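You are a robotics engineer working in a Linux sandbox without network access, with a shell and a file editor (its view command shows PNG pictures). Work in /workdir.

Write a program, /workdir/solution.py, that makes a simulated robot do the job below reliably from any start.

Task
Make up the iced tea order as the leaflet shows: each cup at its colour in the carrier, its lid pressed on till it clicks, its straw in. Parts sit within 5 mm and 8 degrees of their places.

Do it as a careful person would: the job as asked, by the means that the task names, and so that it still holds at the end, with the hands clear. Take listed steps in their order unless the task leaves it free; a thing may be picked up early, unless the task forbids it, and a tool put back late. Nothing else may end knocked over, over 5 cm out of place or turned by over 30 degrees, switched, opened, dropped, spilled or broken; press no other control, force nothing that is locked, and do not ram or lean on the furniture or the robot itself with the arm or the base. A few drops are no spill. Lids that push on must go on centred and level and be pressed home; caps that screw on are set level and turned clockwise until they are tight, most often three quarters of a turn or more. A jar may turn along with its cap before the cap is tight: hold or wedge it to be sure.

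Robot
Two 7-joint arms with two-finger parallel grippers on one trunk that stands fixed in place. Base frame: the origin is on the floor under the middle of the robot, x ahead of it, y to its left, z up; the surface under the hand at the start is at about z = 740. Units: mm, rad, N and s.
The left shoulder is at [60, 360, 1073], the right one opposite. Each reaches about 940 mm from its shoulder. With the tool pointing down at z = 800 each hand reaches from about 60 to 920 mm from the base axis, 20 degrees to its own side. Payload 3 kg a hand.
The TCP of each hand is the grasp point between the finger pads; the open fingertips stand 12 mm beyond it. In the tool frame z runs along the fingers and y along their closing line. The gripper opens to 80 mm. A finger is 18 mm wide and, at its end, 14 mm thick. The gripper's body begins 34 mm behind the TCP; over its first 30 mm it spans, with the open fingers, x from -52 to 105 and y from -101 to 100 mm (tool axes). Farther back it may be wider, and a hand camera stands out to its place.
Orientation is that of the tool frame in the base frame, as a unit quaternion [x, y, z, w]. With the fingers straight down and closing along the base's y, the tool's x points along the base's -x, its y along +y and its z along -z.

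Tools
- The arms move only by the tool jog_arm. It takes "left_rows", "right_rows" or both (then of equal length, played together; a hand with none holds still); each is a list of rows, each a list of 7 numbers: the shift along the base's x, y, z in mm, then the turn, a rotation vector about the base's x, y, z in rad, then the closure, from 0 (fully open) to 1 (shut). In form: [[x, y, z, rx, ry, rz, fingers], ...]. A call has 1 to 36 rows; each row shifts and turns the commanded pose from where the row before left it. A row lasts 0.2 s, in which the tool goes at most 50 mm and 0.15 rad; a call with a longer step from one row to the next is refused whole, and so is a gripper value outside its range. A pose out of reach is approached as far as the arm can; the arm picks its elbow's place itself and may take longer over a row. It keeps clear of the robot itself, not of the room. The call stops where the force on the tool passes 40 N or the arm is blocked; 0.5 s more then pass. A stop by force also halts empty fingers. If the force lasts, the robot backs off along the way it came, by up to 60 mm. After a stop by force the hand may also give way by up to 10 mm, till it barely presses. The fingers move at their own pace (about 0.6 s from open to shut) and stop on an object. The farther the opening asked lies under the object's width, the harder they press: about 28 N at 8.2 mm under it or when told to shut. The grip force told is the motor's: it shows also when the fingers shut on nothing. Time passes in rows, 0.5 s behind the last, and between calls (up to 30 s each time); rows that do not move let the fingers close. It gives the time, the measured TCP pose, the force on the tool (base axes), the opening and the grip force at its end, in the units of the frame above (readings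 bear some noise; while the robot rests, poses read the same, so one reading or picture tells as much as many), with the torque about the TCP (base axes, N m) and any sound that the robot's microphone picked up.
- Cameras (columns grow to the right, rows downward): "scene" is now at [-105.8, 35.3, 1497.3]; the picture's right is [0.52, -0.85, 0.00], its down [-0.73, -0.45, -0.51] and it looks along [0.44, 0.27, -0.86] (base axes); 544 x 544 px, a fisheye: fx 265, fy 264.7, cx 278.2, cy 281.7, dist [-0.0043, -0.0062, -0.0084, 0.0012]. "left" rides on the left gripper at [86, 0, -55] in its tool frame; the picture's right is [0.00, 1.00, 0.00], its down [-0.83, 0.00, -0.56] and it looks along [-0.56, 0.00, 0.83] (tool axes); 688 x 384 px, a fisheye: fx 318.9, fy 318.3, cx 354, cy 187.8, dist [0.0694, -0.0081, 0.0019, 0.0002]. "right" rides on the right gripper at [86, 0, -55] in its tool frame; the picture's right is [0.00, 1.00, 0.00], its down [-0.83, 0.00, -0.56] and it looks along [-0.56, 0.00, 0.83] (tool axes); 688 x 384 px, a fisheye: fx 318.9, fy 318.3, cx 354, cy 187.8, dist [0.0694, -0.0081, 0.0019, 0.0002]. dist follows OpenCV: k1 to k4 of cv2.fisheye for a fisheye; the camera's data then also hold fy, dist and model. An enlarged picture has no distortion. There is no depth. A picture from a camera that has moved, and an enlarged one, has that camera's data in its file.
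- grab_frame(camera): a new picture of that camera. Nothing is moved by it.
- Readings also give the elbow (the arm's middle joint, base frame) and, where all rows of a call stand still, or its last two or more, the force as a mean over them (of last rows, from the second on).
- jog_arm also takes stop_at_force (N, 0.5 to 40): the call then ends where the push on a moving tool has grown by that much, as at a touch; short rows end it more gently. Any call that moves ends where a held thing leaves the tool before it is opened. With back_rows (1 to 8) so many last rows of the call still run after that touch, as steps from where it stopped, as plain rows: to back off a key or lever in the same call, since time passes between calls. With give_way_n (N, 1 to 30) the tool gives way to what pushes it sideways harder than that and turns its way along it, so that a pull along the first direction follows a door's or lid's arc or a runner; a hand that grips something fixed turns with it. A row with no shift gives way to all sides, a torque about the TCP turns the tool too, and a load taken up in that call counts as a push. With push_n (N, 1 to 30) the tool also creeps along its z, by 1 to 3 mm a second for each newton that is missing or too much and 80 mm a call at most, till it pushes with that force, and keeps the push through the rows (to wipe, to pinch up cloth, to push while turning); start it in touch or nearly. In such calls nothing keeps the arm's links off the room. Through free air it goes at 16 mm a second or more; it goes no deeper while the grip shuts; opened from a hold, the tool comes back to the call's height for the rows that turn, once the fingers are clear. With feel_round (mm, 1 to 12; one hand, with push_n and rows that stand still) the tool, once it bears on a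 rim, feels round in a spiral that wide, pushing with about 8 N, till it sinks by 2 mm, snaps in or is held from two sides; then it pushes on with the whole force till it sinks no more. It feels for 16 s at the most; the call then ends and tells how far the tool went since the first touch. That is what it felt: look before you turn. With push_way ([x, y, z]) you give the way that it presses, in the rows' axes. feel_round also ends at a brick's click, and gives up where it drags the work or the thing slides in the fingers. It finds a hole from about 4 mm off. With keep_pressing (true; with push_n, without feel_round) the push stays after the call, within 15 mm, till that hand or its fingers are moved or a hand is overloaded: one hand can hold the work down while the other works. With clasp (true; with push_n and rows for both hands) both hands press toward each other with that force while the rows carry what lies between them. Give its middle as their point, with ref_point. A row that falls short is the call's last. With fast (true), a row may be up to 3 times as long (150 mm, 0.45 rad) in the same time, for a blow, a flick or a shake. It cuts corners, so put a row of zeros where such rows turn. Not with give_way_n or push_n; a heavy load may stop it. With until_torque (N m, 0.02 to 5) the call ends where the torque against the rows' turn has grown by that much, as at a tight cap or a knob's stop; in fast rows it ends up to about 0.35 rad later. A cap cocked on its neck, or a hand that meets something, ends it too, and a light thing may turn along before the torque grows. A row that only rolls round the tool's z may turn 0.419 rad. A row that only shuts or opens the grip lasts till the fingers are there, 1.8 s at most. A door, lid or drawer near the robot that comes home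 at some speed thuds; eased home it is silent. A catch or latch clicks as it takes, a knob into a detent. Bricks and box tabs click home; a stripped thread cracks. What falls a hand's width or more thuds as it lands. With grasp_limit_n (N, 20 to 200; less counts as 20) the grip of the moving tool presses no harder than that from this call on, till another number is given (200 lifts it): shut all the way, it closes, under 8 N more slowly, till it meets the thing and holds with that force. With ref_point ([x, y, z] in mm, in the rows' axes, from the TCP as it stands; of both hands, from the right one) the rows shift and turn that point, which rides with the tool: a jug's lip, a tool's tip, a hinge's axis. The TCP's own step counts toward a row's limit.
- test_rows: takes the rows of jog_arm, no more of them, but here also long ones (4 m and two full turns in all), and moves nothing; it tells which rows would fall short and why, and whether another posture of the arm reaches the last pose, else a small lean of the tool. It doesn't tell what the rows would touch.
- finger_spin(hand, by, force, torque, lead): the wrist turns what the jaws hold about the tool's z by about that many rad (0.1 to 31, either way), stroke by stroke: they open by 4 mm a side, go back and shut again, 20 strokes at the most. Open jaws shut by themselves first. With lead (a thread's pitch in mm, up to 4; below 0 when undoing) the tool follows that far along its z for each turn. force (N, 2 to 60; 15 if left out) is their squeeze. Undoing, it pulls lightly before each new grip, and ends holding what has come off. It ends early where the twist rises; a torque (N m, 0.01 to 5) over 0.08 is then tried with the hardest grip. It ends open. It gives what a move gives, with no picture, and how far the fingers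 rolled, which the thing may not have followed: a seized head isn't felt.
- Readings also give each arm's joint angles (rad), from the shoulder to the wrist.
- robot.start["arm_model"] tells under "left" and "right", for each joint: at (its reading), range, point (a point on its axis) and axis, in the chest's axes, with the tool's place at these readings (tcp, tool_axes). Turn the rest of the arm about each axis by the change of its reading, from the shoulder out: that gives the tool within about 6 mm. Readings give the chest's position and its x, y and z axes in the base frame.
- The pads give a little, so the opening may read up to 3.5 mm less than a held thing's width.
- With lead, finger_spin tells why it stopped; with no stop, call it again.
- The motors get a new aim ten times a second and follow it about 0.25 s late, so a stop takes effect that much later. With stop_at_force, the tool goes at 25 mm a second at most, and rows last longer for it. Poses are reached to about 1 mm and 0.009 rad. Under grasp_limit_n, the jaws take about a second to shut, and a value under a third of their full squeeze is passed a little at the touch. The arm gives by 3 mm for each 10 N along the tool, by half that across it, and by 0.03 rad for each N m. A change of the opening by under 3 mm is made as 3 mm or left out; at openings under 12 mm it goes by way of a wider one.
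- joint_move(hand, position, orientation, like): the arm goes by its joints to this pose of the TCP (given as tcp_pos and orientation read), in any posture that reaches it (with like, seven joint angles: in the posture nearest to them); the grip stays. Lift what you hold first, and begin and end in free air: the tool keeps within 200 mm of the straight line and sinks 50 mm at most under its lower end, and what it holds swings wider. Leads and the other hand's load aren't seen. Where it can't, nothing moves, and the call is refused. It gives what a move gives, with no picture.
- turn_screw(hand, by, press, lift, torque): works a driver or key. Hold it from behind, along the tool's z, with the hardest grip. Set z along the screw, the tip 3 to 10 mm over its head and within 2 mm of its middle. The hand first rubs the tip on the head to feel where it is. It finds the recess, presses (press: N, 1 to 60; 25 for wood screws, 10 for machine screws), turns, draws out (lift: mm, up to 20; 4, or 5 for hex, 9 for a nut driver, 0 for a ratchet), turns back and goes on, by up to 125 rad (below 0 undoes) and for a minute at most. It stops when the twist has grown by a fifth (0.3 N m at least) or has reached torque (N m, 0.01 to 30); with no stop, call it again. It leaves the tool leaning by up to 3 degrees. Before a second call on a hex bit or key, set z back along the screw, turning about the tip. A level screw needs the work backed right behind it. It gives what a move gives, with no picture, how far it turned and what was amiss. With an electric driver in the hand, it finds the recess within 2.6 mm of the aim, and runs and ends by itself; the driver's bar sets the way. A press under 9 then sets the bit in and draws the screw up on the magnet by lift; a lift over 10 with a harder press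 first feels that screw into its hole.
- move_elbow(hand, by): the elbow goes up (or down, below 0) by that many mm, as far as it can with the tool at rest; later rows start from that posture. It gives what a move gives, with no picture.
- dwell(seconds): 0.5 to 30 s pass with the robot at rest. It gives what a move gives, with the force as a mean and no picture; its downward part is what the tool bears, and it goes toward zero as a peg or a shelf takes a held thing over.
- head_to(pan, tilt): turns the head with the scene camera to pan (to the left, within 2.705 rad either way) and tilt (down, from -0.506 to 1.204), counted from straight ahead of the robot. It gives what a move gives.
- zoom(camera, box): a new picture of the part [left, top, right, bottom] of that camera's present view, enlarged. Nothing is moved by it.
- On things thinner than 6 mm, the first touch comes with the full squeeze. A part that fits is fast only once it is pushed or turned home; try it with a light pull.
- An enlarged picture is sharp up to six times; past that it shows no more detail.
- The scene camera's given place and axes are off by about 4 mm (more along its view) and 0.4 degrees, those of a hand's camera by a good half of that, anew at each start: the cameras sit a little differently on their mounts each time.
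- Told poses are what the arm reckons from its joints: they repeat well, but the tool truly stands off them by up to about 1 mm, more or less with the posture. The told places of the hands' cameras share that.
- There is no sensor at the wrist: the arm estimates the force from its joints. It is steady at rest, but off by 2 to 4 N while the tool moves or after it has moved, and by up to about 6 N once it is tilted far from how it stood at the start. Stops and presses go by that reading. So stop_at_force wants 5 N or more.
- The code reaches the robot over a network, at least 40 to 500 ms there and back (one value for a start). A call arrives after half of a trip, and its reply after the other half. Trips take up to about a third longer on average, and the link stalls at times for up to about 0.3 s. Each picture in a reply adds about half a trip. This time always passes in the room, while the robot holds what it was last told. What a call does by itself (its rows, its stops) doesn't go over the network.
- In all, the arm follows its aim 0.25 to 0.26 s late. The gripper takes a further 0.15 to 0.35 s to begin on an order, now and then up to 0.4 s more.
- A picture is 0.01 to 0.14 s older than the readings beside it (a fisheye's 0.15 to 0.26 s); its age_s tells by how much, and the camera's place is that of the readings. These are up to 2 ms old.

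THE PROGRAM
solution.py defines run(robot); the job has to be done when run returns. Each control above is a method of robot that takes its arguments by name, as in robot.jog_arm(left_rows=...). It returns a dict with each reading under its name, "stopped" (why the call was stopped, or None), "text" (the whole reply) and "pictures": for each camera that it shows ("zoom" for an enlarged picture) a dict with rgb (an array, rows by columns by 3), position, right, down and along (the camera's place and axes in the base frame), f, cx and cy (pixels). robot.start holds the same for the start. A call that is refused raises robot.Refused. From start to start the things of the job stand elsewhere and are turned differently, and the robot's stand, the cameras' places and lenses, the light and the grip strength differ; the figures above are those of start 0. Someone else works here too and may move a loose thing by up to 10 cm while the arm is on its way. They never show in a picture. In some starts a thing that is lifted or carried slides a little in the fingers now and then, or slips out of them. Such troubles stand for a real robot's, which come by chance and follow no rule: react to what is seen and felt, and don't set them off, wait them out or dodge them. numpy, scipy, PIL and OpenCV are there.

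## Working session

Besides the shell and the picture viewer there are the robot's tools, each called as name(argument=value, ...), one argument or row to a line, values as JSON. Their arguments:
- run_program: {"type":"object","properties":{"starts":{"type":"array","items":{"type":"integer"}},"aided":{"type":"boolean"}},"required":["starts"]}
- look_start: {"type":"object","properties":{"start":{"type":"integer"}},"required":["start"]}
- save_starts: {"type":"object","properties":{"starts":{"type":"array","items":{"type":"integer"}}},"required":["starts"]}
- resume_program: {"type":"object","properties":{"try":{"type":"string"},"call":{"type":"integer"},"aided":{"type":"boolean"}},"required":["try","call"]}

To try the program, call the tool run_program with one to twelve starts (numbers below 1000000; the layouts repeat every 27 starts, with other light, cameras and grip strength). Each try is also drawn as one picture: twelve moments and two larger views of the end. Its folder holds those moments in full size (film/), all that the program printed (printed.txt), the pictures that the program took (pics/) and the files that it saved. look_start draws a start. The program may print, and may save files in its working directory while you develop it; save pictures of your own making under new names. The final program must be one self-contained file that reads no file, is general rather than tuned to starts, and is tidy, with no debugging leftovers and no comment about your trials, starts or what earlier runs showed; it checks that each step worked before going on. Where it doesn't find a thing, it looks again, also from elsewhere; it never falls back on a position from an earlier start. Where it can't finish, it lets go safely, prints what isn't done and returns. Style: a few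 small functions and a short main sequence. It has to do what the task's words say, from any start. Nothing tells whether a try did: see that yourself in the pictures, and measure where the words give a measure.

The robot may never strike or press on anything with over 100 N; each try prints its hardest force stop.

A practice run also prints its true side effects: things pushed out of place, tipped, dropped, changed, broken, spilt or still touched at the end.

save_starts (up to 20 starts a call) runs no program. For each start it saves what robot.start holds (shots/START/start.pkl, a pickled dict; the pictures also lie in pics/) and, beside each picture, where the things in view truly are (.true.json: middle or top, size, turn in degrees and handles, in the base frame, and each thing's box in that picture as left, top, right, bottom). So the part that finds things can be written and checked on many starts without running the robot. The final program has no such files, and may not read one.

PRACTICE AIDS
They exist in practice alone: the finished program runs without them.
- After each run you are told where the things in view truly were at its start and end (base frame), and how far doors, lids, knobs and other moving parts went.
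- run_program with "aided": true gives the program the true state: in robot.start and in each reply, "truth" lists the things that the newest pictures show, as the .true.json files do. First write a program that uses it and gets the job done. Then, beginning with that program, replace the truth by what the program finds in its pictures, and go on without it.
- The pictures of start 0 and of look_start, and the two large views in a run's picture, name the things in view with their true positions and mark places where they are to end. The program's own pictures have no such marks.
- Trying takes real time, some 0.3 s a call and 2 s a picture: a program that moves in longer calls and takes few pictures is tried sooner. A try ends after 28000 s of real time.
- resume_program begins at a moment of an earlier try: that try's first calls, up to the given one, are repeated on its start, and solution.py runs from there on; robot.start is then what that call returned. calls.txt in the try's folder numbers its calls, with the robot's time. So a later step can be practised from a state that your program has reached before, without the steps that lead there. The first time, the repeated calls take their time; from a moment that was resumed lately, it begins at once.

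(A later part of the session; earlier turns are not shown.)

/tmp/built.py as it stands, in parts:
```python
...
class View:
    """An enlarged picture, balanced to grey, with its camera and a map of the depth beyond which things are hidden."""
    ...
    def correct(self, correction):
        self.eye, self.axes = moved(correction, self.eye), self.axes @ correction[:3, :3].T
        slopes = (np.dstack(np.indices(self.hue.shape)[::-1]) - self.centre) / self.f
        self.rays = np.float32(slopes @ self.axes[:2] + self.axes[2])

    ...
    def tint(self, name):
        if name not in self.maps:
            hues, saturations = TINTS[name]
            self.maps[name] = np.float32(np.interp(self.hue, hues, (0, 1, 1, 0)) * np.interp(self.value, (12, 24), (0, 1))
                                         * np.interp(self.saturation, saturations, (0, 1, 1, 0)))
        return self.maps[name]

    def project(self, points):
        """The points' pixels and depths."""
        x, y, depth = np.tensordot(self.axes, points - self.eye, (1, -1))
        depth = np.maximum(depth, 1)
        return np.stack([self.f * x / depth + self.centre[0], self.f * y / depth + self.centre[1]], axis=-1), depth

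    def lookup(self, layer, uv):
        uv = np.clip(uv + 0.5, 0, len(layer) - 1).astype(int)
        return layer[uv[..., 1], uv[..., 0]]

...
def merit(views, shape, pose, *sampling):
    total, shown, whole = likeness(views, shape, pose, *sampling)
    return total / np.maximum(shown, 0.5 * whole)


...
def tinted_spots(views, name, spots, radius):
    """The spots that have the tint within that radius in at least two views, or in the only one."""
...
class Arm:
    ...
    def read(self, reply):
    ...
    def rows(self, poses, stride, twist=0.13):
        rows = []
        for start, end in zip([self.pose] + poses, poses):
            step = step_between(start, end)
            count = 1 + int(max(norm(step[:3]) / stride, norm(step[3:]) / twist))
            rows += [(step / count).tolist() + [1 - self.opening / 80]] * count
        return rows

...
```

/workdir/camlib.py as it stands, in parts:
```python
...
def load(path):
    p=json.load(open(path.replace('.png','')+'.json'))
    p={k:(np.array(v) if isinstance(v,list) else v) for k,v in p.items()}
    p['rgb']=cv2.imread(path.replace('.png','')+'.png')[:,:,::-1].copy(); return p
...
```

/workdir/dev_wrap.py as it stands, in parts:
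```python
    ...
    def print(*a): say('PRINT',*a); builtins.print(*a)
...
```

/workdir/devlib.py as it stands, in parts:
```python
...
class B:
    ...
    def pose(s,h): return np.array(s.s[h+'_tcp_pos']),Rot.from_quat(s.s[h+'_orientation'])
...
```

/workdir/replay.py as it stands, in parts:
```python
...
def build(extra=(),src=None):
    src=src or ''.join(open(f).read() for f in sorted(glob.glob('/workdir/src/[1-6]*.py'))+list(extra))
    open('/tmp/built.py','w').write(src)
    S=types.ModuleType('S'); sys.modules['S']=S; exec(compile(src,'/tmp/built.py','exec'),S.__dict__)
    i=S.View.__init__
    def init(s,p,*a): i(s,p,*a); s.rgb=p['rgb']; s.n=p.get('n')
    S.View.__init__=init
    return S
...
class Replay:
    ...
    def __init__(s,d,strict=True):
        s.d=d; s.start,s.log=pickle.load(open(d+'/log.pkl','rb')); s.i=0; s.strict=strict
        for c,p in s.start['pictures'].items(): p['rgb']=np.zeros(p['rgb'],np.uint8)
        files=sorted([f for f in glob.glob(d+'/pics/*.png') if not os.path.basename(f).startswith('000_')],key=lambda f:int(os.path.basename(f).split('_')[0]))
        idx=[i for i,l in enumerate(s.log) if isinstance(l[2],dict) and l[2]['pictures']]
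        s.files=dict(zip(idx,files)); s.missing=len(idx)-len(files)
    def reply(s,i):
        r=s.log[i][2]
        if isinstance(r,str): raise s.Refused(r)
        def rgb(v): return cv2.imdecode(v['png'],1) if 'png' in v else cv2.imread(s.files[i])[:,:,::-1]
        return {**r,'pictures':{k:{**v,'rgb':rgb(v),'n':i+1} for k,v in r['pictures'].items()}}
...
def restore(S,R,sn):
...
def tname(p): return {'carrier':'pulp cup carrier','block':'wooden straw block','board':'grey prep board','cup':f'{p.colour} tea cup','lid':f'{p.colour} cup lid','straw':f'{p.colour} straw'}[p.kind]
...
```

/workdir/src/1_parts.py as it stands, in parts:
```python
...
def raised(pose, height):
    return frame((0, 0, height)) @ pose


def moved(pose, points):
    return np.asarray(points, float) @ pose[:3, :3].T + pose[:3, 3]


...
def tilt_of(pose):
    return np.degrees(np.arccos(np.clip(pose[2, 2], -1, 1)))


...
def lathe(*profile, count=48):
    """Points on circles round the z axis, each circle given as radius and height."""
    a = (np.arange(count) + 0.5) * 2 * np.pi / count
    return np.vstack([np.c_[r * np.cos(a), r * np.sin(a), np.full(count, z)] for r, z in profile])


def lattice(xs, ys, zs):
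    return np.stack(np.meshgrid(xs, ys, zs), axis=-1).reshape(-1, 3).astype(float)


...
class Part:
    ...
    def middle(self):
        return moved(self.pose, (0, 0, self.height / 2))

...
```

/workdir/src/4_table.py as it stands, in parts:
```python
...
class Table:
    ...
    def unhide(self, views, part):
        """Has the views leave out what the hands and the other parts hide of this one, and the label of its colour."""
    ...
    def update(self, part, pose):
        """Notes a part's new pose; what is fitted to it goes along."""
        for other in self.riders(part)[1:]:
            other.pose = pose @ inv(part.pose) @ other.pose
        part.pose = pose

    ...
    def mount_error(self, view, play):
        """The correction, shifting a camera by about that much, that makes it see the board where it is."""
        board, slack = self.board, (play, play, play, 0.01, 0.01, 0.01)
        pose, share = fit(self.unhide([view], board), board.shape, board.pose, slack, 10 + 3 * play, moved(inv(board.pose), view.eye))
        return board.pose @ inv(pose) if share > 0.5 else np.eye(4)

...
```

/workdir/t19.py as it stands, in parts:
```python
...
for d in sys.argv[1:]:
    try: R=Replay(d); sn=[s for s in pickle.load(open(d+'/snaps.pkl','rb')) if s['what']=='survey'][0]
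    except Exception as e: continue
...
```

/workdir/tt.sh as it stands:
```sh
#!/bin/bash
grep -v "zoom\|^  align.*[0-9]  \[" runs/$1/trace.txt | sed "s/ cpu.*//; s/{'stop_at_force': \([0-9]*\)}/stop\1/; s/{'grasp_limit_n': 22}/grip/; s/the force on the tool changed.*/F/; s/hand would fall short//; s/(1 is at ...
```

run_program(
  starts=[28,32,38,44,45,51,53,54],
  aided=true,
)

```text
start 28: the program ran to its end; ended at 1337 s after 688 calls; force stops 0; side effects: none; picture: runs/023_start28/film.png
truly, at the start (base frame, mm): pulp cup carrier middle [598.0, 38.0, 771.0], turned 136.0 degrees; yellow tea cup middle [792.0, 234.0, 800.0], turned -119.0 degrees; yellow straw middle [768.0, 71.0, 832.0], turned -89.0 degrees; green tea cup middle [700.0, 401.0, 800.0], turned -12.0 degrees; green straw middle [770.0, 21.0, 832.0], turned -89.0 degrees; red tea cup middle [662.0, 220.0, 800.0], turned -15.0 degrees; red straw middle [767.0, 121.0, 832.0], turned -89.0 degrees; yellow cup lid middle [722.0, -231.0, 760.0], turned 41.0 degrees; green cup lid middle [795.0, -117.0, 760.0], turned 0.0 degrees; red cup lid middle [611.0, -126.0, 760.0], turned 87.0 degrees; grey prep board middle [693.0, 69.0, 746.0], turned -89.0 degrees
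truly, at the end (base frame, mm): pulp cup carrier middle [681.0, -1.0, 771.0], turned -89.0 degrees; yellow tea cup middle [680.0, 83.0, 804.0], turned -87.0 degrees; yellow straw middle [832.0, 85.0, 805.0], turned -44.0 degrees; green tea cup middle [317.0, -347.0, 765.0], turned 165.0 degrees; green straw middle [767.0, 22.0, 832.0], turned -88.0 degrees; red tea cup middle [683.0, -85.0, 804.0], turned -89.0 degrees; red straw middle [683.0, -86.0, 835.0], turned -58.0 degrees; yellow cup lid middle [680.0, 83.0, 853.0], turned 23.0 degrees; green cup lid middle [795.0, -117.0, 760.0], turned 0.0 degrees; red cup lid middle [683.0, -85.0, 853.0], turned 96.0 degrees
red cup: it slipped out of the fingers
green cup: it slipped out of the fingers
green cup: it slipped out of the fingers
green cup: it slipped out of the fingers
yellow cup: it slipped out of the fingers
yellow cup: it lies otherwise than it seemed
green cup: it lies otherwise than it seemed
green cup: it is not where it was
green cup: it lies otherwise than it seemed
green cup: it is not where it was
green cup: it is not where it was
green cup: it is not where it was
red lid: it slipped out of the fingers
yellow lid: it slipped out of the fingers
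yellow straw: it slipped out of the fingers
yellow straw: the other hand cannot take it over
yellow straw: the other hand cannot take it over
yellow straw: it lies otherwise than it seemed
yellow straw: it lies otherwise than it seemed
yellow straw: it lies otherwise than it seemed
yellow straw: the other hand cannot take it over
yellow straw: it lies otherwise than it seemed
yellow straw: it lies otherwise than it seemed
Not done: green cup, green lid, green straw, yellow straw
calls 688 cpu 300

start 32: the program ran to its end; ended at 605 s after 371 calls; force stops 0; side effects: none; picture: runs/023_start32/film.png
truly, at the start (base frame, mm): pulp cup carrier middle [623.0, 47.0, 771.0], turned -111.0 degrees; yellow tea cup middle [808.0, 220.0, 800.0], turned 10.0 degrees; yellow straw middle [786.0, 46.0, 832.0], turned -90.0 degrees; green tea cup middle [742.0, 346.0, 800.0], turned -111.0 degrees; green straw middle [786.0, -4.0, 832.0], turned -90.0 degrees; red tea cup middle [621.0, 268.0, 800.0], turned 150.0 degrees; red straw middle [786.0, 96.0, 832.0], turned -90.0 degrees; yellow cup lid middle [712.0, -254.0, 760.0], turned -90.0 degrees; green cup lid middle [803.0, -117.0, 760.0], turned -154.0 degrees; red cup lid middle [656.0, -136.0, 760.0], turned -180.0 degrees; grey prep board middle [711.0, 46.0, 746.0], turned -90.0 degrees; wooden straw block middle [786.0, 46.0, 768.0], turned -90.0 degrees
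truly, at the end (base frame, mm): pulp cup carrier middle [662.0, 62.0, 771.0], turned -89.0 degrees; yellow tea cup middle [661.0, 145.0, 804.0], turned -89.0 degrees; yellow straw middle [661.0, 145.0, 835.0], turned -74.0 degrees; green tea cup middle [663.0, 62.0, 804.0], turned -89.0 degrees; green straw middle [662.0, 62.0, 835.0], turned -108.0 degrees; red tea cup middle [664.0, -22.0, 804.0], turned -93.0 degrees; red straw middle [478.0, -127.0, 744.0], turned -137.0 degrees; yellow cup lid middle [661.0, 145.0, 853.0], turned -58.0 degrees; green cup lid middle [663.0, 62.0, 853.0], turned -140.0 degrees; red cup lid middle [664.0, -22.0, 853.0], turned 168.0 degrees
red cup: it slipped out of the fingers
green cup: it slipped out of the fingers
green cup: it slipped out of the fingers
yellow cup: it slipped out of the fingers
red straw: it slipped out of the fingers
red straw: no hand could get at it
red straw: no hand could get at it
red straw: no hand could get at it
red straw: no hand could get at it
red straw: no hand could get at it
red straw: no hand could get at it
red straw: no hand could get at it
red straw: no hand could get at it
Not done: red straw
calls 371 cpu 111

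start 38: the program ran to its end; ended at 1281 s after 628 calls; force stops 0; side effects: none; picture: runs/023_start38/film.png
truly, at the start (base frame, mm): pulp cup carrier middle [567.0, 187.0, 771.0], turned -143.0 degrees; yellow tea cup middle [786.0, 397.0, 800.0], turned 55.0 degrees; yellow straw middle [758.0, 213.0, 832.0], turned -89.0 degrees; green tea cup middle [726.0, 553.0, 800.0], turned 137.0 degrees; green straw middle [759.0, 163.0, 832.0], turned -89.0 degrees; red tea cup middle [660.0, 415.0, 800.0], turned 32.0 degrees; red straw middle [756.0, 263.0, 832.0], turned -89.0 degrees; yellow cup lid middle [707.0, -107.0, 760.0], turned -39.0 degrees; green cup lid middle [803.0, 75.0, 760.0], turned 105.0 degrees; red cup lid middle [646.0, 32.0, 760.0], turned -94.0 degrees; grey prep board middle [683.0, 211.0, 746.0], turned -89.0 degrees; wooden straw block middle [757.0, 213.0, 768.0], turned -89.0 degrees
truly, at the end (base frame, mm): pulp cup carrier middle [600.0, 442.0, 771.0], turned -89.0 degrees; yellow tea cup middle [600.0, 527.0, 804.0], turned -90.0 degrees; yellow straw middle [709.0, 20.0, 756.0], turned 170.0 degrees; green tea cup middle [600.0, 443.0, 804.0], turned -89.0 degrees; green straw middle [600.0, 443.0, 835.0], turned -88.0 degrees; red tea cup middle [601.0, 357.0, 804.0], turned -89.0 degrees; red straw middle [600.0, 357.0, 835.0], turned 16.0 degrees; yellow cup lid middle [600.0, 527.0, 853.0], turned 145.0 degrees; green cup lid middle [600.0, 443.0, 853.0], turned 69.0 degrees; red cup lid middle [601.0, 357.0, 853.0], turned -61.0 degrees
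red cup: it slipped out of the fingers
green cup: it slipped out of the fingers
green cup: it slipped out of the fingers
green cup: it slipped out of the fingers
yellow cup: it slipped out of the fingers
green cup: it slipped out of the fingers
green cup: it slipped out of the fingers
red lid: it slipped out of the fingers
yellow lid: it slipped out of the fingers
yellow lid: no hand could get at it
yellow lid: it lies otherwise than it seemed
red straw: it slipped out of the fingers
red straw: it lies otherwise than it seemed
yellow straw: it slipped out of the fingers
yellow straw: no hand could get at it
yellow straw: no hand could get at it
yellow straw: no hand could get at it
yellow straw: no hand could get at it
yellow straw: no hand could get at it
yellow straw: no hand could get at it
yellow straw: no hand could get at it
yellow straw: no hand could get at it
Not done: yellow straw
calls 628 cpu 258

start 44: the program ran to its end; ended at 755 s after 344 calls; force stops 0; side effects: none; picture: runs/023_start44/film.png
truly, at the start (base frame, mm): pulp cup carrier middle [630.0, 101.0, 771.0], turned -89.0 degrees; yellow tea cup middle [780.0, 230.0, 800.0], turned -116.0 degrees; yellow straw middle [760.0, 102.0, 832.0], turned -89.0 degrees; green tea cup middle [694.0, 442.0, 800.0], turned 42.0 degrees; green straw middle [761.0, 52.0, 832.0], turned -89.0 degrees; red tea cup middle [568.0, 313.0, 800.0], turned -18.0 degrees; red straw middle [760.0, 152.0, 832.0], turned -89.0 degrees; yellow cup lid middle [737.0, -145.0, 760.0], turned 12.0 degrees; green cup lid middle [755.0, -50.0, 760.0], turned 168.0 degrees; red cup lid middle [569.0, -97.0, 760.0], turned 31.0 degrees; cucumber round middle [839.0, -160.0, 1466.0], turned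 -86.0 degrees; wooden straw block middle [760.0, 102.0, 768.0], turned -89.0 degrees; cucumber round middle [839.0, -250.0, 1466.0], turned -89.0 degrees; grey prep board middle [685.0, 101.0, 746.0], turned -89.0 degrees; cherry tomato middle [839.0, -65.0, 1473.0], turned -90.0 degrees
truly, at the end (base frame, mm): pulp cup carrier middle [631.0, 101.0, 771.0], turned -89.0 degrees; yellow tea cup middle [631.0, 185.0, 804.0], turned -89.0 degrees; yellow straw middle [631.0, 184.0, 835.0], turned -59.0 degrees; green tea cup middle [631.0, 102.0, 804.0], turned -85.0 degrees; green straw middle [632.0, 102.0, 835.0], turned -88.0 degrees; red tea cup middle [632.0, 18.0, 804.0], turned -88.0 degrees; red straw middle [760.0, 152.0, 832.0], turned -89.0 degrees; yellow cup lid middle [631.0, 185.0, 853.0], turned 146.0 degrees; green cup lid middle [631.0, 102.0, 853.0], turned -163.0 degrees; red cup lid middle [704.0, 61.0, 760.0], turned 119.0 degrees
red cup: it slipped out of the fingers
green cup: it slipped out of the fingers
red lid: it slipped out of the fingers
red lid: it lies otherwise than it seemed
red lid: it lies otherwise than it seemed
green lid: the fingers met something
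yellow lid: it slipped out of the fingers
yellow lid: it lies otherwise than it seemed
red lid: it lies otherwise than it seemed
red lid: it lies otherwise than it seemed
red lid: it lies otherwise than it seemed
red lid: it lies otherwise than it seemed
red lid: it lies otherwise than it seemed
red lid: it lies otherwise than it seemed
Not done: red lid, red straw
calls 344 cpu 222

start 45: the program ran to its end; ended at 742 s after 365 calls; force stops 0; side effects: none; picture: runs/023_start45/film.png
truly, at the start (base frame, mm): pulp cup carrier middle [647.0, 133.0, 771.0], turned -104.0 degrees; yellow tea cup middle [828.0, 309.0, 800.0], turned 82.0 degrees; yellow straw middle [807.0, 128.0, 832.0], turned -91.0 degrees; green tea cup middle [770.0, 413.0, 800.0], turned -98.0 degrees; green straw middle [806.0, 78.0, 832.0], turned -91.0 degrees; red tea cup middle [606.0, 367.0, 800.0], turned 1.0 degrees; red straw middle [807.0, 178.0, 832.0], turned -91.0 degrees; yellow cup lid middle [762.0, -163.0, 760.0], turned -113.0 degrees; green cup lid middle [851.0, -31.0, 760.0], turned 86.0 degrees; red cup lid middle [627.0, -76.0, 760.0], turned -35.0 degrees; grey prep board middle [732.0, 129.0, 746.0], turned -91.0 degrees
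truly, at the end (base frame, mm): pulp cup carrier middle [676.0, 128.0, 771.0], turned -91.0 degrees; yellow tea cup middle [677.0, 212.0, 804.0], turned -91.0 degrees; yellow straw middle [677.0, 211.0, 835.0], turned -76.0 degrees; green tea cup middle [676.0, 129.0, 804.0], turned -91.0 degrees; green straw middle [676.0, 129.0, 835.0], turned -60.0 degrees; red tea cup middle [676.0, 45.0, 804.0], turned -89.0 degrees; red straw middle [676.0, 44.0, 835.0], turned -91.0 degrees; yellow cup lid middle [677.0, 212.0, 853.0], turned -153.0 degrees; green cup lid middle [676.0, 129.0, 853.0], turned 108.0 degrees; red cup lid middle [676.0, 45.0, 853.0], turned -36.0 degrees
red cup: it slipped out of the fingers
yellow cup: the arm did not get there (drop)
yellow lid: it slipped out of the fingers
yellow lid: it lies otherwise than it seemed
yellow lid: it slipped out of the fingers
The order is made up.
calls 365 cpu 88

start 51: the program ran to its end; ended at 574 s after 307 calls; force stops 0; side effects: none; picture: runs/023_start51/film.png
truly, at the start (base frame, mm): pulp cup carrier middle [527.0, 10.0, 771.0], turned -18.0 degrees; yellow tea cup middle [707.0, 163.0, 800.0], turned -20.0 degrees; yellow straw middle [717.0, -5.0, 832.0], turned -92.0 degrees; green tea cup middle [694.0, 332.0, 800.0], turned 63.0 degrees; green straw middle [716.0, -55.0, 832.0], turned -92.0 degrees; red tea cup middle [602.0, 131.0, 800.0], turned -165.0 degrees; red straw middle [719.0, 45.0, 832.0], turned -92.0 degrees; yellow cup lid middle [664.0, -301.0, 760.0], turned 65.0 degrees; green cup lid middle [760.0, -140.0, 760.0], turned -102.0 degrees; red cup lid middle [577.0, -232.0, 760.0], turned -5.0 degrees; grey prep board middle [642.0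, -3.0, 746.0], turned -92.0 degrees; wooden straw block middle [717.0, -5.0, 768.0], turned -92.0 degrees; cucumber round middle [789.0, -260.0, 1466.0], turned -86.0 degrees
truly, at the end (base frame, mm): pulp cup carrier middle [598.0, 228.0, 771.0], turned -92.0 degrees; yellow tea cup middle [600.0, 313.0, 804.0], turned -92.0 degrees; yellow straw middle [718.0, -6.0, 832.0], turned -92.0 degrees; green tea cup middle [599.0, 229.0, 804.0], turned -93.0 degrees; green straw middle [598.0, 229.0, 835.0], turned -50.0 degrees; red tea cup middle [595.0, 143.0, 804.0], turned -91.0 degrees; red straw middle [645.0, -403.0, 753.0], turned 22.0 degrees; yellow cup lid middle [666.0, 37.0, 760.0], turned 125.0 degrees; green cup lid middle [599.0, 229.0, 853.0], turned -72.0 degrees; red cup lid middle [595.0, 143.0, 853.0], turned -37.0 degrees
red cup: it slipped out of the fingers
green cup: it slipped out of the fingers
yellow lid: it slipped out of the fingers
yellow lid: no hand could get at it
yellow lid: no hand could get at it
yellow lid: no hand could get at it
yellow lid: no hand could get at it
yellow lid: no hand could get at it
yellow lid: no hand could get at it
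yellow lid: no hand could get at it
yellow lid: no hand could get at it
red straw: it slipped out of the fingers
red straw: no hand could get at it
red straw: no hand could get at it
red straw: no hand could get at it
red straw: no hand could get at it
red straw: no hand could get at it
red straw: no hand could get at it
red straw: no hand could get at it
red straw: no hand could get at it
Not done: yellow lid, red straw, yellow straw
calls 307 cpu 114

start 53: the program ran to its end; ended at 542 s after 325 calls; force stops 0; side effects: none; picture: runs/023_start53/film.png
truly, at the start (base frame, mm): pulp cup carrier middle [586.0, 43.0, 771.0], turned 23.0 degrees; yellow tea cup middle [803.0, 198.0, 800.0], turned -96.0 degrees; yellow straw middle [774.0, 52.0, 832.0], turned -92.0 degrees; green tea cup middle [741.0, 359.0, 800.0], turned -93.0 degrees; green straw middle [772.0, 2.0, 832.0], turned -92.0 degrees; red tea cup middle [666.0, 259.0, 800.0], turned 50.0 degrees; red straw middle [775.0, 102.0, 832.0], turned -92.0 degrees; yellow cup lid middle [688.0, -245.0, 760.0], turned -92.0 degrees; green cup lid middle [794.0, -149.0, 760.0], turned -120.0 degrees; red cup lid middle [671.0, -111.0, 760.0], turned 87.0 degrees; grey prep board middle [699.0, 55.0, 746.0], turned -92.0 degrees
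truly, at the end (base frame, mm): pulp cup carrier middle [620.0, 290.0, 771.0], turned -91.0 degrees; yellow tea cup middle [621.0, 375.0, 804.0], turned -89.0 degrees; yellow straw middle [621.0, 375.0, 835.0], turned -63.0 degrees; green tea cup middle [621.0, 291.0, 804.0], turned -90.0 degrees; green straw middle [621.0, 291.0, 835.0], turned -47.0 degrees; red tea cup middle [620.0, 207.0, 804.0], turned -91.0 degrees; red straw middle [620.0, 206.0, 835.0], turned -62.0 degrees; yellow cup lid middle [621.0, 375.0, 853.0], turned -20.0 degrees; green cup lid middle [621.0, 291.0, 853.0], turned -105.0 degrees; red cup lid middle [620.0, 207.0, 853.0], turned 132.0 degrees
red cup: it slipped out of the fingers
green cup: it slipped out of the fingers
yellow cup: it slipped out of the fingers
green lid: it slipped out of the fingers
green lid: no hand could get at it
green straw: it slipped out of the fingers
The order is made up.
calls 325 cpu 87

start 54: the program ran to its end; ended at 1436 s after 651 calls; force stops 1, the hardest at 40 N; side effects: none; picture: runs/023_start54/film.png
truly, at the start (base frame, mm): pulp cup carrier middle [599.0, 148.0, 770.0], turned -41.0 degrees; yellow tea cup middle [810.0, 340.0, 800.0], turned -90.0 degrees; yellow straw middle [815.0, 140.0, 832.0], turned -90.0 degrees; green tea cup middle [779.0, 591.0, 765.0], turned -23.0 degrees; green straw middle [815.0, 90.0, 832.0], turned -90.0 degrees; red tea cup middle [539.0, 365.0, 765.0], turned 92.0 degrees; red straw middle [815.0, 190.0, 832.0], turned -90.0 degrees; yellow cup lid middle [785.0, -166.0, 760.0], turned -96.0 degrees; green cup lid middle [857.0, -48.0, 760.0], turned 61.0 degrees; red cup lid middle [716.0, -36.0, 760.0],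 turned 87.0 degrees; cucumber round middle [889.0, -200.0, 1466.0], turned -89.0 degrees; cucumber round middle [889.0, -110.0, 1466.0], turned -86.0 degrees; grey prep board middle [740.0, 140.0, 746.0], turned -90.0 degrees
truly, at the end (base frame, mm): pulp cup carrier middle [681.0, 111.0, 771.0], turned -92.0 degrees; yellow tea cup middle [685.0, 196.0, 804.0], turned -92.0 degrees; yellow straw middle [685.0, 196.0, 835.0], turned -82.0 degrees; green tea cup middle [791.0, 84.0, 779.0], turned -165.0 degrees; green straw middle [841.0, 92.0, 832.0], turned -76.0 degrees; red tea cup middle [452.0, 667.0, 765.0], turned -98.0 degrees; red straw middle [818.0, 190.0, 832.0], turned -78.0 degrees; yellow cup lid middle [685.0, 196.0, 853.0], turned -35.0 degrees; green cup lid middle [807.0, 36.0, 784.0], turned 12.0 degrees; red cup lid middle [716.0, -48.0, 760.0], turned 87.0 degrees
red cup: it slipped out of the fingers
red cup: it lies otherwise than it seemed
red cup: the fingers did not close on it
green cup: it slipped out of the fingers
red cup: it lies otherwise than it seemed
red cup: the fingers did not close on it
red cup: it lies otherwise than it seemed
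red cup: the fingers did not close on it
red cup: it lies otherwise than it seemed
red cup: it lies otherwise than it seemed
green lid: it slipped out of the fingers
green lid: it slipped out of the fingers
green lid: it is not where it was
yellow lid: it slipped out of the fingers
green lid: the arm did not get there (stopped in row 21 (left hand): the force on the tool passed its limit at 40 N (the readings are from after the stop); the commanded pose is now the measured one)
green cup: no hand could get at it
green cup: no hand could get at it
green cup: no hand could get at it
green cup: no hand could get at it
green cup: no hand could get at it
green cup: no hand could get at it
green cup: no hand could get at it
Not done: red cup, green cup, red lid, green lid, red straw, green straw
calls 651 cpu 351
```

```bash
cd /workdir; f(){ grep -v "zoom" runs/$1/trace.txt | sed 's/ cpu.*//; s/hand would fall short//' | grep -A$3 -m1 "$2" | cut -c1-${4:-175}; echo; }; f 023_start32 "DROP red straw" 9; f 023_start38 "DROP yellow straw" 9; f 023_start51 "DROP red straw" 8;  f 023_start51 "DROP yellow lid" 26; f 023_start44 "DROP red lid" 20
```

```text
DROP red straw 0 [671.8, -26.1, 1018.0] 0.0
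PRINT red straw: it slipped out of the fingers
#284 t475.0 left {'grasp_limit_n': 22} [671.8, -26.1, 1018.0] F [-0.4, -1.4, -0.6] w 27.9 []
  measure red lid 1 1.00  [662.8, -21.3, 853.3] t0.0 s-90 | err [-1.2, 0.7, 0.3] T t0 y168.0
  align red lid 0.94  [-0.4  0.2  0.6]
  measure red straw 2 0.04 FAIL [663.0, -21.2, 835.0] t0.0 s-90 | err [185.0, 105.8, 91.0] T t90 y-137.0
CONFIRM red straw False None 
  found red straw [477.8, -126.8, 743.0] t89.9 s-47 [0.85] | err [-0.2, 0.2, -1.0] T t90 y-137.0
  no way red straw 24
  no way red straw 0

DROP yellow straw 7 [648.3, 65.6, 1016.4] 0.0
PRINT yellow straw: it slipped out of the fingers
#579 t1096.2 left {'grasp_limit_n': 22} [648.3, 65.6, 1016.4] F [-1.1, 0.8, -0.3] w 28.1 []
  found yellow straw [702.8, 16.0, 757.1] t91.8 s78 [0.61] | err [-6.2, -4.0, 1.1] T t90 y170.0
  no way yellow straw 24
  no way yellow straw 0
  no way yellow straw 72
  no way yellow straw 72
PLAN yellow lid left take h-40 l0 set h-40 l0 board [-319.  -74.  105.] spin -2
  measure yellow lid 1 0.95  [607.3, 60.2, 853.3] t0.0 s-91 | err [0.3, 0.2, 0.3] T t0 y145.0

DROP red straw 21 [603.3, -323.6, 1068.1] 0.0
PRINT red straw: it slipped out of the fingers
#237 t440.6 right {'grasp_limit_n': 22} [603.3, -323.6, 1068.1] F [-1.4, 0.3, -2.4] w 27.9 []
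  found red straw [652.5, -405.7, 741.7] t84.7 s84 [0.82] | err [7.5, -2.7, -11.3] T t97 y22.0
  no way red straw 24
  no way red straw 0
  no way red straw 72
  no way red straw 72
PLAN yellow cup left take h-55 l0 set h-55 l0 board [-319.  -53.   16.] spin -0

DROP yellow lid 16 [618.1, 16.6, 926.1] 0.0
PRINT yellow lid: it slipped out of the fingers
#180 t342.9 right {'grasp_limit_n': 22} [618.1, 16.6, 926.1] F [-0.4, 0.6, -1.3] w 27.9 []
  found yellow lid [688.9, 34.1, 752.2] t88.1 s-1 [0.65] | err [22.9, -2.9, -7.8] T t180 y125.0
  no way yellow lid 24
  no way yellow lid 168
  no way yellow lid 72
  no way yellow lid 72
PLAN red lid right take h17 l0 set h17 l0 board [319. -52. 105.] spin -0
  measure red lid 1 0.96  [582.3, -125.6, 853.3] t0.0 s-92 | err [-0.7, -0.6, 0.3] T t0 y-38.0
#193 t366.8 right {'stop_at_force': 6} [582.9, -125.2, 867.0] F [-1.5, -0.9, 0.0] w 57.8 []
  feel 0.7 [ 0.6  0.4 -0. ]
#194 t369.0 right {'grasp_limit_n': 22} [582.9, -125.1, 867.2] F [-1.5, -0.6, -0.3] w 42.6 []
#195 t377.0 right {'stop_at_force': 12} [575.3, -301.1, 867.6] F [-1.0, 2.9, 0.8] w 42.6 []
#196 t378.8 right {'stop_at_force': 12} [574.4, -320.8, 867.5] F [-0.2, 2.4, -2.1] w 42.6 []
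PRINT yellow lid: no hand could get at it
#197 t380.3 right {'grasp_limit_n': 22} [574.4, -321.2, 866.6] F [-1.3, 0.8, -1.0] w 54.6 []
  no way yellow lid 24
  no way yellow lid 168
  no way yellow lid 72
  no way yellow lid 72
PRINT yellow lid: no hand could get at it
  no way yellow lid 24
  no way yellow lid 168
  no way yellow lid 72
  no way yellow lid 72
PRINT yellow lid: no hand could get at it

DROP red lid 0 [644.6, 25.6, 910.4] 0.0
PRINT red lid: it slipped out of the fingers
#111 t213.1 right {'grasp_limit_n': 22} [644.6, 25.6, 910.3] F [0.0, -0.4, 1.3] w 28.0 []
  measure carrier 1 0.88  [630.4, 100.9, 771.0] t0.0 s-89 | err [0.4, -0.1, 0.0] T t0 y-89.0
  align carrier 0.93  [1.7 1.9 1.7]
  measure red lid 2 0.08 FAIL [631.9, 18.0, 853.3] t0.0 s-89 | err [-72.1, -43.0, 93.3] T t180 y119.0
CONFIRM red lid False None 
  found red lid [633.0, 19.1, 853.3] t0.0 s-89 [0.] | err [-71.0, -41.9, 93.3] T t180 y119.0
PLAN red lid right take h46 l5 set h46 l5 red cup [ 0.  0. 89.] spin 0
  measure red lid 1 0.73  [647.6, 31.4, 837.2] t25.8 s-89 | err [-56.4, -29.6, 77.2] T t180 y119.0
PRINT red lid: it lies otherwise than it seemed
  found red lid [633.0, 19.1, 853.3] t0.0 s-89 [0.] | err [-71.0, -41.9, 93.3] T t180 y119.0
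PLAN red lid right take h46 l5 set h46 l5 red cup [ 0.  0. 89.] spin 0
  measure red lid 1 0.74  [648.9, 32.4, 835.6] t25.5 s-89 | err [-55.1, -28.6, 75.6] T t180 y119.0
PRINT red lid: it lies otherwise than it seemed
  found red lid [633.0, 19.1, 853.3] t0.0 s-89 [0.] | err [-71.0, -41.9, 93.3] T t180 y119.0
PLAN green lid right take h30 l0 set h46 l0 green cup [ 0.  0. 89.] spin 105
  measure green lid 1 0.94  [754.5, -49.2, 759.9] t0.0 s0 | err [-0.5, 0.8, -0.1] T t0 y168.0
#144 t291.9 right {'stop_at_force': 6} [754.2, -49.2, 780.3] F [-1.0, -1.2, 1.3] w 56.7 ["stopped in row 10 (right hand): the force on the tool changed by as much as was asked
  feel 6.7 [-0.3  0.   6.7]
PRINT green lid: the fingers met something
```

```bash
cd /workdir && g(){ grep -v "zoom\|no way\|align" runs/$1/trace.txt | sed 's/ cpu.*//; s/hand would fall short//' | grep "$2" | sed -n "$3p" | cut -c1-${4:-140}; echo; }; g 023_start28 "green cup" 8,42; g 023_start28 "yellow straw" 4,24
```

```text
PLAN green cup right take h67 l47 set h110 l48 carrier [0. 0. 4.] spin 45
  measure green cup 1 0.99  [644.4, 96.3, 815.3] t85.5 s-69 | err [-0.6, -0.7, 0.3] T t86 y-38.0
  measure green cup 2 0.98  [644.4, 96.3, 815.3] t85.5 s-69 | err [-0.6, -0.7, 0.3] T t86 y-38.0
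PLAN green cup right held set h110 l48 carrier [0. 0. 4.] spin 45
  measure green cup 2 0.97  [674.3, 11.1, 872.5] t49.6 s-44 | err [-0.7, -0.9, 2.5] T t49 y-27.0
PLAN green cup right held set h45 l2 carrier [0. 0. 4.] spin -15
  measure green cup 2 0.60  [665.8, 44.3, 853.7] t0.7 s-104 | err [-1.2, -0.7, 0.7] T t1 y-104.0
PLAN green cup right held set h48 l1 carrier [0. 0. 4.] spin -15
  measure green cup 2 0.65  [664.7, 44.8, 853.6] t0.0 s-104 | err [-1.3, -0.2, 1.6] T t0 y-102.0
PLAN green cup right held set h48 l1 carrier [0. 0. 4.] spin -15
  measure green cup 2 0.62  [664.8, 44.6, 853.4] t0.0 s-104 | err [-1.2, -0.4, 1.4] T t0 y-101.0
PLAN green cup right held set h47 l1 carrier [0. 0. 4.] spin -15
  measure green cup 2 0.61  [665.6, 44.3, 854.5] t0.8 s-104 | err [-1.4, -0.7, 1.5] T t1 y-102.0
PLAN green cup right held set h47 l1 carrier [0. 0. 4.] spin -15
  measure green cup 2 0.70  [664.1, 44.2, 853.8] t0.0 s-104 | err [-0.9, -0.8, 1.8] T t0 y-103.0
PLAN green cup right held set h62 l1 board [   0. -190.    0.] spin 0
PRINT green cup: it slipped out of the fingers
  found green cup [485.3, 82.5, 765.7] t86.4 s-97 [0.9] | err [-4.7, -3.5, 0.7] T t86 y-112.0
PLAN green cup right take h-21 l27 set h119 l64 carrier [0. 0. 4.] spin 120
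  measure green cup 1 1.00  [488.2, 86.3, 765.5] t85.6 s-96 | err [-1.8, 0.3, 0.5] T t86 y-112.0
  measure green cup 2 1.00  [488.2, 86.3, 765.5] t85.6 s-96 | err [-1.8, 0.3, 0.5] T t86 y-112.0
PLAN green cup right held set h119 l64 carrier [0. 0. 4.] spin 120
PRINT green cup: it slipped out of the fingers
  found green cup [314.6, -354.9, 760.9] t83.8 s122 [0.75] | err [-2.4, -7.9, -4.1] T t86 y165.0
PLAN green cup right take h-102 l52 set h46 l32 carrier [0. 0. 4.] spin 0
  measure green cup 1 0.93  [318.2, -347.1, 767.7] t86.3 s123 | err [1.2, -0.1, 2.7] T t86 y165.0
  measure green cup 2 0.86  [318.2, -347.2, 767.7] t85.8 s123 | err [1.2, -0.2, 2.7] T t86 y165.0
PRINT green cup: it lies otherwise than it seemed
  found green cup None None 
  found green cup [316.3, -355.8, 758.5] t101.8 s134 [0.79] | err [-0.7, -8.8, -6.5] T t86 y165.0
PLAN green cup right take h89 l14 set h180 l88 carrier [0. 0. 4.] spin -45
  measure green cup 1 0.33 FAIL [316.3, -355.8, 758.5] t101.8 s134 | err [-0.7, -8.8, -6.5] T t86 y165.0
PRINT green cup: it is not where it was
  found green cup [316.8, -356.5, 757.4] t102.9 s135 [0.8] | err [-0.2, -9.5, -7.6] T t86 y165.0
PLAN green cup right take h-91 l2 set h98 l48 board [ 155. -170.  230.] spin 0

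PLAN yellow straw left held set h-30 l0 yellow lid [  0.   0. -85.] spin 90
DROP yellow straw 3 [735.9, 68.6, 1001.3] 0.0
PRINT yellow straw: it slipped out of the fingers
  found yellow straw [828.4, 78.5, 807.2] t72.6 s10 [0.76] | err [-4.6, -4.5, -1.8] T t72 y-80.0
PLAN yellow straw left take h-170 l44 set h-88 l15 board [ -30. -170.  230.] spin 150
  measure yellow straw 1 0.94  [831.8, 81.8, 806.4] t106.7 s9 | err [-1.2, -1.2, -2.6] T t72 y-80.0
  measure yellow straw 2 0.88  [831.8, 81.8, 806.4] t106.7 s9 | err [-1.2, -1.2, -2.6] T t72 y-80.0
PRINT yellow straw: the other hand cannot take it over
  found yellow straw [827.3, 80.0, 807.8] t73.5 s10 [0.74] | err [-5.7, -3.0, -0.2] T t73 y-69.0
PLAN yellow straw left take h-169 l43 set h-88 l15 board [ -30. -170.  230.] spin 150
  measure yellow straw 1 0.91  [832.8, 82.8, 805.8] t105.3 s9 | err [-0.2, -0.2, -2.2] T t73 y-69.0
  measure yellow straw 2 0.85  [832.8, 82.8, 805.8] t105.3 s9 | err [-0.2, -0.2, -2.2] T t73 y-69.0
PRINT yellow straw: the other hand cannot take it over
  found yellow straw [832.6, 79.6, 805.9] t75.1 s10 [0.75] | err [-0.4, -4.4, -0.1] T t75 y-70.0
PLAN yellow straw left take h-169 l42 set h-88 l15 board [ -30. -170.  230.] spin 150
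  measure yellow straw 1 0.89  [837.2, 86.3, 808.0] t102.7 s10 | err [4.2, 2.3, 2.0] T t75 y-70.0
  measure yellow straw 2 0.80  [837.4, 86.2, 807.8] t102.5 s9 | err [4.4, 2.2, 1.8] T t75 y-70.0
PRINT yellow straw: it lies otherwise than it seemed
  found yellow straw [831.2, 80.7, 807.1] t75.2 s10 [0.76] | err [-1.8, -3.3, 1.1] T t75 y-70.0
PLAN yellow straw left take h-169 l42 set h-88 l15 board [ -30. -170.  230.] spin 150
  measure yellow straw 1 0.89  [836.7, 86.3, 808.8] t103.0 s10 | err [3.7, 2.3, 2.8] T t75 y-70.0
```

```bash
cd /workdir && g(){ grep -v "zoom\|no way\|align" runs/$1/trace.txt | sed 's/ cpu.*//; s/hand would fall short//' | grep "$2" | sed -n "$3p" | cut -c1-${4:-140}; echo; }; g 023_start54 "red cup\|grasp_limit" 5,24; grep -v "zoom\|no way\|align" runs/023_start54/trace.txt | sed 's/ cpu.*//; s/hand would fall short//' | grep  "green lid\|green cup\|40 N" | awk '/DROP green lid/{p=1} p' | head -28 | cut -c1-150
```

```text
  measure red cup 1 1.00  [539.9, 365.9, 766.4] t86.4 s100 | err [0.9, 0.9, 1.4] T t86 y92.0
  measure red cup 2 0.90  [539.8, 365.9, 766.5] t85.9 s100 | err [0.8, 0.9, 1.5] T t86 y92.0
#42 t95.3 left {'grasp_limit_n': 22} [504.9, 365.4, 771.1] F [-0.5, 2.2, 0.1] w 56.1 []
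PLAN red cup left held set h-9 l48 carrier [84.  0.  4.] spin 0
DROP red cup 10 [547.6, 297.9, 901.8] 0.0
PRINT red cup: it slipped out of the fingers
#45 t103.3 left {'grasp_limit_n': 22} [547.6, 297.9, 901.7] F [1.5, -0.9, 1.2] w 28.1 []
  found red cup None None 
  found red cup None None 
  found red cup [449.0, 660.5, 762.2] t101.9 s134 [0.66] | err [-5.0, 1.5, -2.8] T t86 y-110.0
PLAN red cup left take h-3 l46 set h73 l56 carrier [84.  0.  4.] spin -60
  measure red cup 1 0.71  [450.9, 659.4, 766.4] t100.8 s125 | err [-3.1, 0.4, 1.4] T t86 y-110.0
  measure red cup 1 0.71  [450.9, 659.4, 766.4] t100.8 s125 | err [-3.1, 0.4, 1.4] T t86 y-110.0
PRINT red cup: it lies otherwise than it seemed
PLAN red cup left take h-11 l45 set h74 l56 carrier [84.  0.  4.] spin -60
  measure red cup 1 0.72  [450.6, 659.5, 766.3] t100.9 s125 | err [-3.4, 0.5, 1.3] T t86 y-110.0
  measure red cup 1 0.72  [450.6, 659.5, 766.3] t100.9 s125 | err [-3.4, 0.5, 1.3] T t86 y-110.0
#88 t210.4 left {'grasp_limit_n': 22} [484.4, 652.9, 762.6] F [-0.6, 0.7, 0.0] w 47.5 []
PRINT red cup: the fingers did not close on it
#89 t211.9 left {'grasp_limit_n': 22} [484.4, 652.8, 762.6] F [-0.9, 0.8, 0.0] w 59.4 []

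DROP green lid 3 [678.1, 181.0, 887.3] 0.0
PRINT green lid: it slipped out of the fingers
  measure green lid 2 0.99  [677.6, 179.5, 854.6] t0.0 s-90 | err [-0.4, -0.5, -0.4] T t0 y76.0
CONFIRM green lid False [677.6, 179.5, 854.6] t0.0 s-90 | err [-0.4, -0.5, -0.4] T t0 y76.0
PLAN green lid left take h-17 l0 set h-16 l0 green cup [ 0.  0. 89.] spin 0
  measure green lid 1 1.00  [677.6, 179.7, 854.2] t0.0 s-90 | err [-0.4, -0.3, -0.8] T t0 y76.0
PLAN green lid left held set h-16 l0 green cup [ 0.  0. 89.] spin 0
PRINT green lid: it slipped out of the fingers
  found green lid [677.4, 179.1, 853.3] t0.0 s-90 [0.] | err [-19.6, 4.1, -35.7] T t0 y77.0
PLAN green lid left take h-15 l0 set h-15 l0 green cup [ 0.  0. 89.] spin 0
  measure green lid 1 0.03 FAIL [677.4, 179.1, 853.3] t0.0 s-90 | err [-19.6, 4.1, -35.7] T t0 y77.0
PRINT green lid: it is not where it was
  found green lid [694.7, 174.0, 887.0] t0.0 s154 [0.92] | err [-2.3, -1.0, -2.0] T t0 y77.0
PLAN green lid left take h-11 l0 set h-15 l0 green cup [ 0.  0. 89.] spin -120
  measure green lid 1 1.00  [696.9, 174.8, 888.2] t0.0 s154 | err [-0.1, -0.2, -0.8] T t0 y77.0
PLAN green lid left held set h-15 l0 green cup [ 0.  0. 89.] spin -120
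  measure green cup 1 0.04 FAIL [678.7, 179.7, 803.5] t0.0 s-90 | err [-29.3, 7.7, -65.5] T t0 y-93.0
PLAN green lid left held set h-15 l0 green cup [ 0.  0. 89.] spin -120
  measure green cup 1 0.02 FAIL [678.7, 179.7, 803.5] t0.0 s-90 | err [-28.3, 7.7, -65.5] T t0 y-93.0
PLAN green lid left held set h-15 l0 green cup [ 0.  0. 89.] spin -120
  measure green cup 1 0.03 FAIL [678.7, 179.7, 803.5] t0.0 s-90 | err [-29.3, 8.7, -64.5] T t0 y-94.0
PLAN green lid left held set h-15 l0 green cup [ 0.  0. 89.] spin -120
  measure green cup 1 0.02 FAIL [678.7, 179.7, 803.5] t0.0 s-90 | err [-29.3, 7.7, -65.5] T t0 y-94.0
PLAN green lid left held set h-15 l0 green cup [ 0.  0. 89.] spin -120
  measure green cup 1 0.01 FAIL [678.7, 179.7, 803.5] t0.0 s-90 | err [-29.3, 7.7, -65.5] T t1 y-94.0
PLAN green lid left held set h-15 l0 green cup [ 0.  0. 89.] spin -120
  measure green cup 1 0.01 FAIL [678.7, 179.7, 803.5] t0.0 s-90 | err [-27.3, 7.7, -66.5] T t1 y-94.0
PLAN green lid left held set h-60 l0 board [-240.  -55.   12.] spin -165
```

```bash
cd /workdir && grep -v "zoom\|no way\|align" runs/023_start54/trace.txt | sed 's/ cpu.*//' | grep -B1 -A16 -m1 "DROP green lid" | grep "^#\|feel" | cut -c1-200; grep -v "zoom\|no way\|align" runs/023_start28/trace.txt | sed 's/ cpu.*//' | grep -A16 -m1 "held set h45 l2" | cut -c1-150; grep "carrier.*err" runs/023_start28/trace.txt | sed -n 4,16p | cut -c1-120
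```

```text
#326 t743.6 right {'grasp_limit_n': 22} [678.1, 181.0, 887.2] F [-1.6, -1.5, 0.4] w 28.1 []
#341 t775.2 left {'stop_at_force': 6} [677.3, 179.2, 867.6] F [0.3, 1.4, 2.8] w 57.8 ['heard: snap']
  feel 0.6 [-0.3 -0.5 -0.3]
#342 t777.3 left {'grasp_limit_n': 22} [677.3, 178.9, 868.0] F [-0.9, 1.0, 4.8] w 42.9 []
#344 t779.9 left {} [705.9, 169.5, 932.4] F [-0.1, 2.4, -0.8] w 0.0 ['stopped in row 8 (left hand): the held thing left the tool; the commanded pose is now the measured one']
#345 t781.5 left {'grasp_limit_n': 22} [705.8, 169.7, 932.3] F [-0.3, 2.8, -0.9] w 28.1 []
PLAN green cup right held set h45 l2 carrier [0. 0. 4.] spin -15
  measure carrier 1 0.39 FAIL [665.0, 44.1, 771.0] t0.0 s-89 | err [-6.0, 25.1, 0.0] T t0 y-89.0
  measure green cup 2 0.60  [665.8, 44.3, 853.7] t0.7 s-104 | err [-1.2, -0.7, 0.7] T t1 y-104.0
  aim [665.8, 44.3, 853.7] t0.7 s-107 | err [-1.2, -0.7, 0.7] T t1 y-104.0 change [1.8 3. ]
#122 t249.4 right {'stop_at_force': 6} [672.8, 52.7, 877.0] F [0.2, -0.3, 0.9] w 56.3 ["stopped in row 5 (right hand): the force on the tool changed b
  feel 36.7 [ 0.1 -0.1 36.7]
  lower False
PLAN green cup right held set h48 l1 carrier [0. 0. 4.] spin -15
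  measure carrier 1 0.39 FAIL [665.0, 44.1, 771.0] t0.0 s-89 | err [-6.0, 25.1, 0.0] T t0 y-89.0
  measure green cup 2 0.65  [664.7, 44.8, 853.6] t0.0 s-104 | err [-1.3, -0.2, 1.6] T t0 y-102.0
  aim [664.7, 44.8, 853.6] t0.0 s-104 | err [-1.3, -0.2, 1.6] T t0 y-102.0 change [0.2 0.4]
#131 t257.2 right {'stop_at_force': 6} [673.0, 53.1, 877.1] F [0.1, -0.4, 0.1] w 56.3 ["stopped in row 5 (right hand): the force on the tool changed b
  feel 37.0 [ 0.1  0.2 37. ]
  lower False
PLAN green cup right held set h48 l1 carrier [0. 0. 4.] spin -15
  measure carrier 1 0.36 FAIL [665.0, 44.1, 771.0] t0.0 s-89 | err [-6.0, 25.1, 0.0] T t0 y-89.0
  measure green cup 2 0.62  [664.8, 44.6, 853.4] t0.0 s-104 | err [-1.2, -0.4, 1.4] T t0 y-101.0
  found carrier [662.1, 40.4, 771.0] t0.0 s-89 [0.57] | err [-2.9, -3.6, 0.0] T t0 y-89.0 cpu 8.7
  found carrier [665.1, 40.1, 771.0] t0.0 s-89 [0.57] | err [-0.9, -3.9, 0.0] T t0 y-89.0 cpu 4.1
  measure carrier 1 0.89  [665.1, 43.7, 771.0] t0.0 s-89 | err [-0.9, -0.3, 0.0] T t0 y-89.0
  measure carrier 1 0.85  [665.0, 44.1, 771.0] t0.0 s-89 | err [-1.0, 0.1, -0.0] T t0 y-89.0
  measure carrier 1 0.04 FAIL [665.0, 44.1, 771.0] t0.0 s-89 | err [-6.0, 25.1, 0.0] T t0 y-89.0
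  measure carrier 1 0.39 FAIL [665.0, 44.1, 771.0] t0.0 s-89 | err [-6.0, 25.1, 0.0] T t0 y-89.0
  measure carrier 1 0.39 FAIL [665.0, 44.1, 771.0] t0.0 s-89 | err [-6.0, 25.1, 0.0] T t0 y-89.0
  measure carrier 1 0.36 FAIL [665.0, 44.1, 771.0] t0.0 s-89 | err [-6.0, 25.1, 0.0] T t0 y-89.0
  measure carrier 1 0.38 FAIL [665.0, 44.1, 771.0] t0.0 s-89 | err [-6.0, 25.1, 0.0] T t0 y-89.0
  measure carrier 1 0.41 FAIL [665.0, 44.1, 771.0] t0.0 s-89 | err [-6.0, 25.1, 0.0] T t0 y-89.0
  found carrier [668.3, 15.3, 771.0] t0.0 s-89 [0.66] | err [-2.7, -3.7, 0.0] T t0 y-89.0 cpu 2.7
  measure carrier 1 0.07 FAIL [668.3, 15.3, 771.0] t0.0 s-89 | err [-11.7, 16.3, 0.0] T t0 y-89.0
  found carrier [679.8, -5.4, 771.0] t0.0 s-90 [0.5] | err [-0.2, -4.4, 0.0] T t0 y-89.0 cpu 2.3
```

```bash
cd /workdir && cat > t18.py <<'E'
from replay import *
S=build(); rows=[]
for d in sys.argv[1:]:
    R=Replay(d)
    for sn in [s for s in pickle.load(open(d+'/snaps.pkl','rb')) if s['what']=='survey'][4:]:
        t=restore(S,R,sn)
        if S.tilt_of(t.carrier.pose)>5: continue
        i=sn['at']; views=[]; T=dict(sn['truth'])
        cups=[c for c in t.steps[1] if not c.closed and T[tname(c)]['centre'][2]==804]
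        if not cups: continue
        while len(views)<3:
            n,k,r=R.log[i]
            if n=='jog_arm':
                for a in t.arms: a.load=None; a.read(r)
            if n=='zoom': views.append(S.View(R.reply(i)['pictures']['zoom'],t.head_error if k['camera']=='scene' else np.eye(4))); T.update({x['name']:x for x in r.get('truth',[])})
            i+=1
        for v in views[:2]: v.correct(t.mount_error(v,1))
        for c in cups:
            c.pose=t.carrier.pose@c.seat
            if np.linalg.norm(c.middle()-T[tname(c)]['centre'])>6: continue
            lid=t.by[c.colour+' lid']; lid.pose=None; t.unhide(views,c); seat=c.pose@lid.seat
            pts=S.moved(seat,S.lathe((20,12),count=24))
            cover=len(S.tinted_spots(views,c.colour,pts,0))/24
            pts=S.moved(seat,S.lathe((20,16),(10,16),count=24))
            cov2=min(np.mean(v.lookup(v.tint(c.colour),v.project(pts)[0])) for v in views)
            on=np.linalg.norm(np.subtract(T[tname(lid)]['centre'],S.moved(seat,(0,0,8))))<20
            rows.append((c.colour,on,cover,cov2,S.merit(views,lid.shape,S.raised(seat,3),S.lattice((-6,-3,0,3,6),(-6,-3,0,3,6),(0,3))).max()))
for c in ('red','green','yellow'):
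  for on in (0,1):
    a=np.array([r[2:] for r in rows if r[0]==c and r[1]==on])
    if len(a): print(c,on,len(a),a.min(0).round(2),np.median(a,0).round(2),a.max(0).round(2))
E
(python3 t18.py runs/020_start7 runs/023_start54 runs/023_start44 > /tmp/a.txt & python3 t18.py runs/022_start{12,15,25,27,29,35,41} > /tmp/b.txt; wait); cat /tmp/a.txt /tmp/b.txt
```

```text
red 0 17 [0.12 0.   0.1 ] [0.12 0.   0.11] [0.17 0.   0.12]
red 1 1 [1.   0.82 0.66] [1.   0.82 0.66] [1.   0.82 0.66]
green 0 21 [0.   0.   0.07] [0.   0.   0.08] [0.   0.   0.15]
green 1 13 [0.92 0.48 0.56] [1.   0.93 0.71] [1.   0.98 0.75]
yellow 0 25 [0.   0.   0.06] [0.   0.   0.09] [0.   0.   0.14]
red 0 13 [0.08 0.   0.08] [0.12 0.   0.11] [0.17 0.01 0.14]
green 0 21 [0.   0.   0.07] [0.   0.   0.11] [0.   0.   0.17]
yellow 0 25 [0.   0.   0.09] [0.  0.  0.1] [0.   0.   0.15]
```

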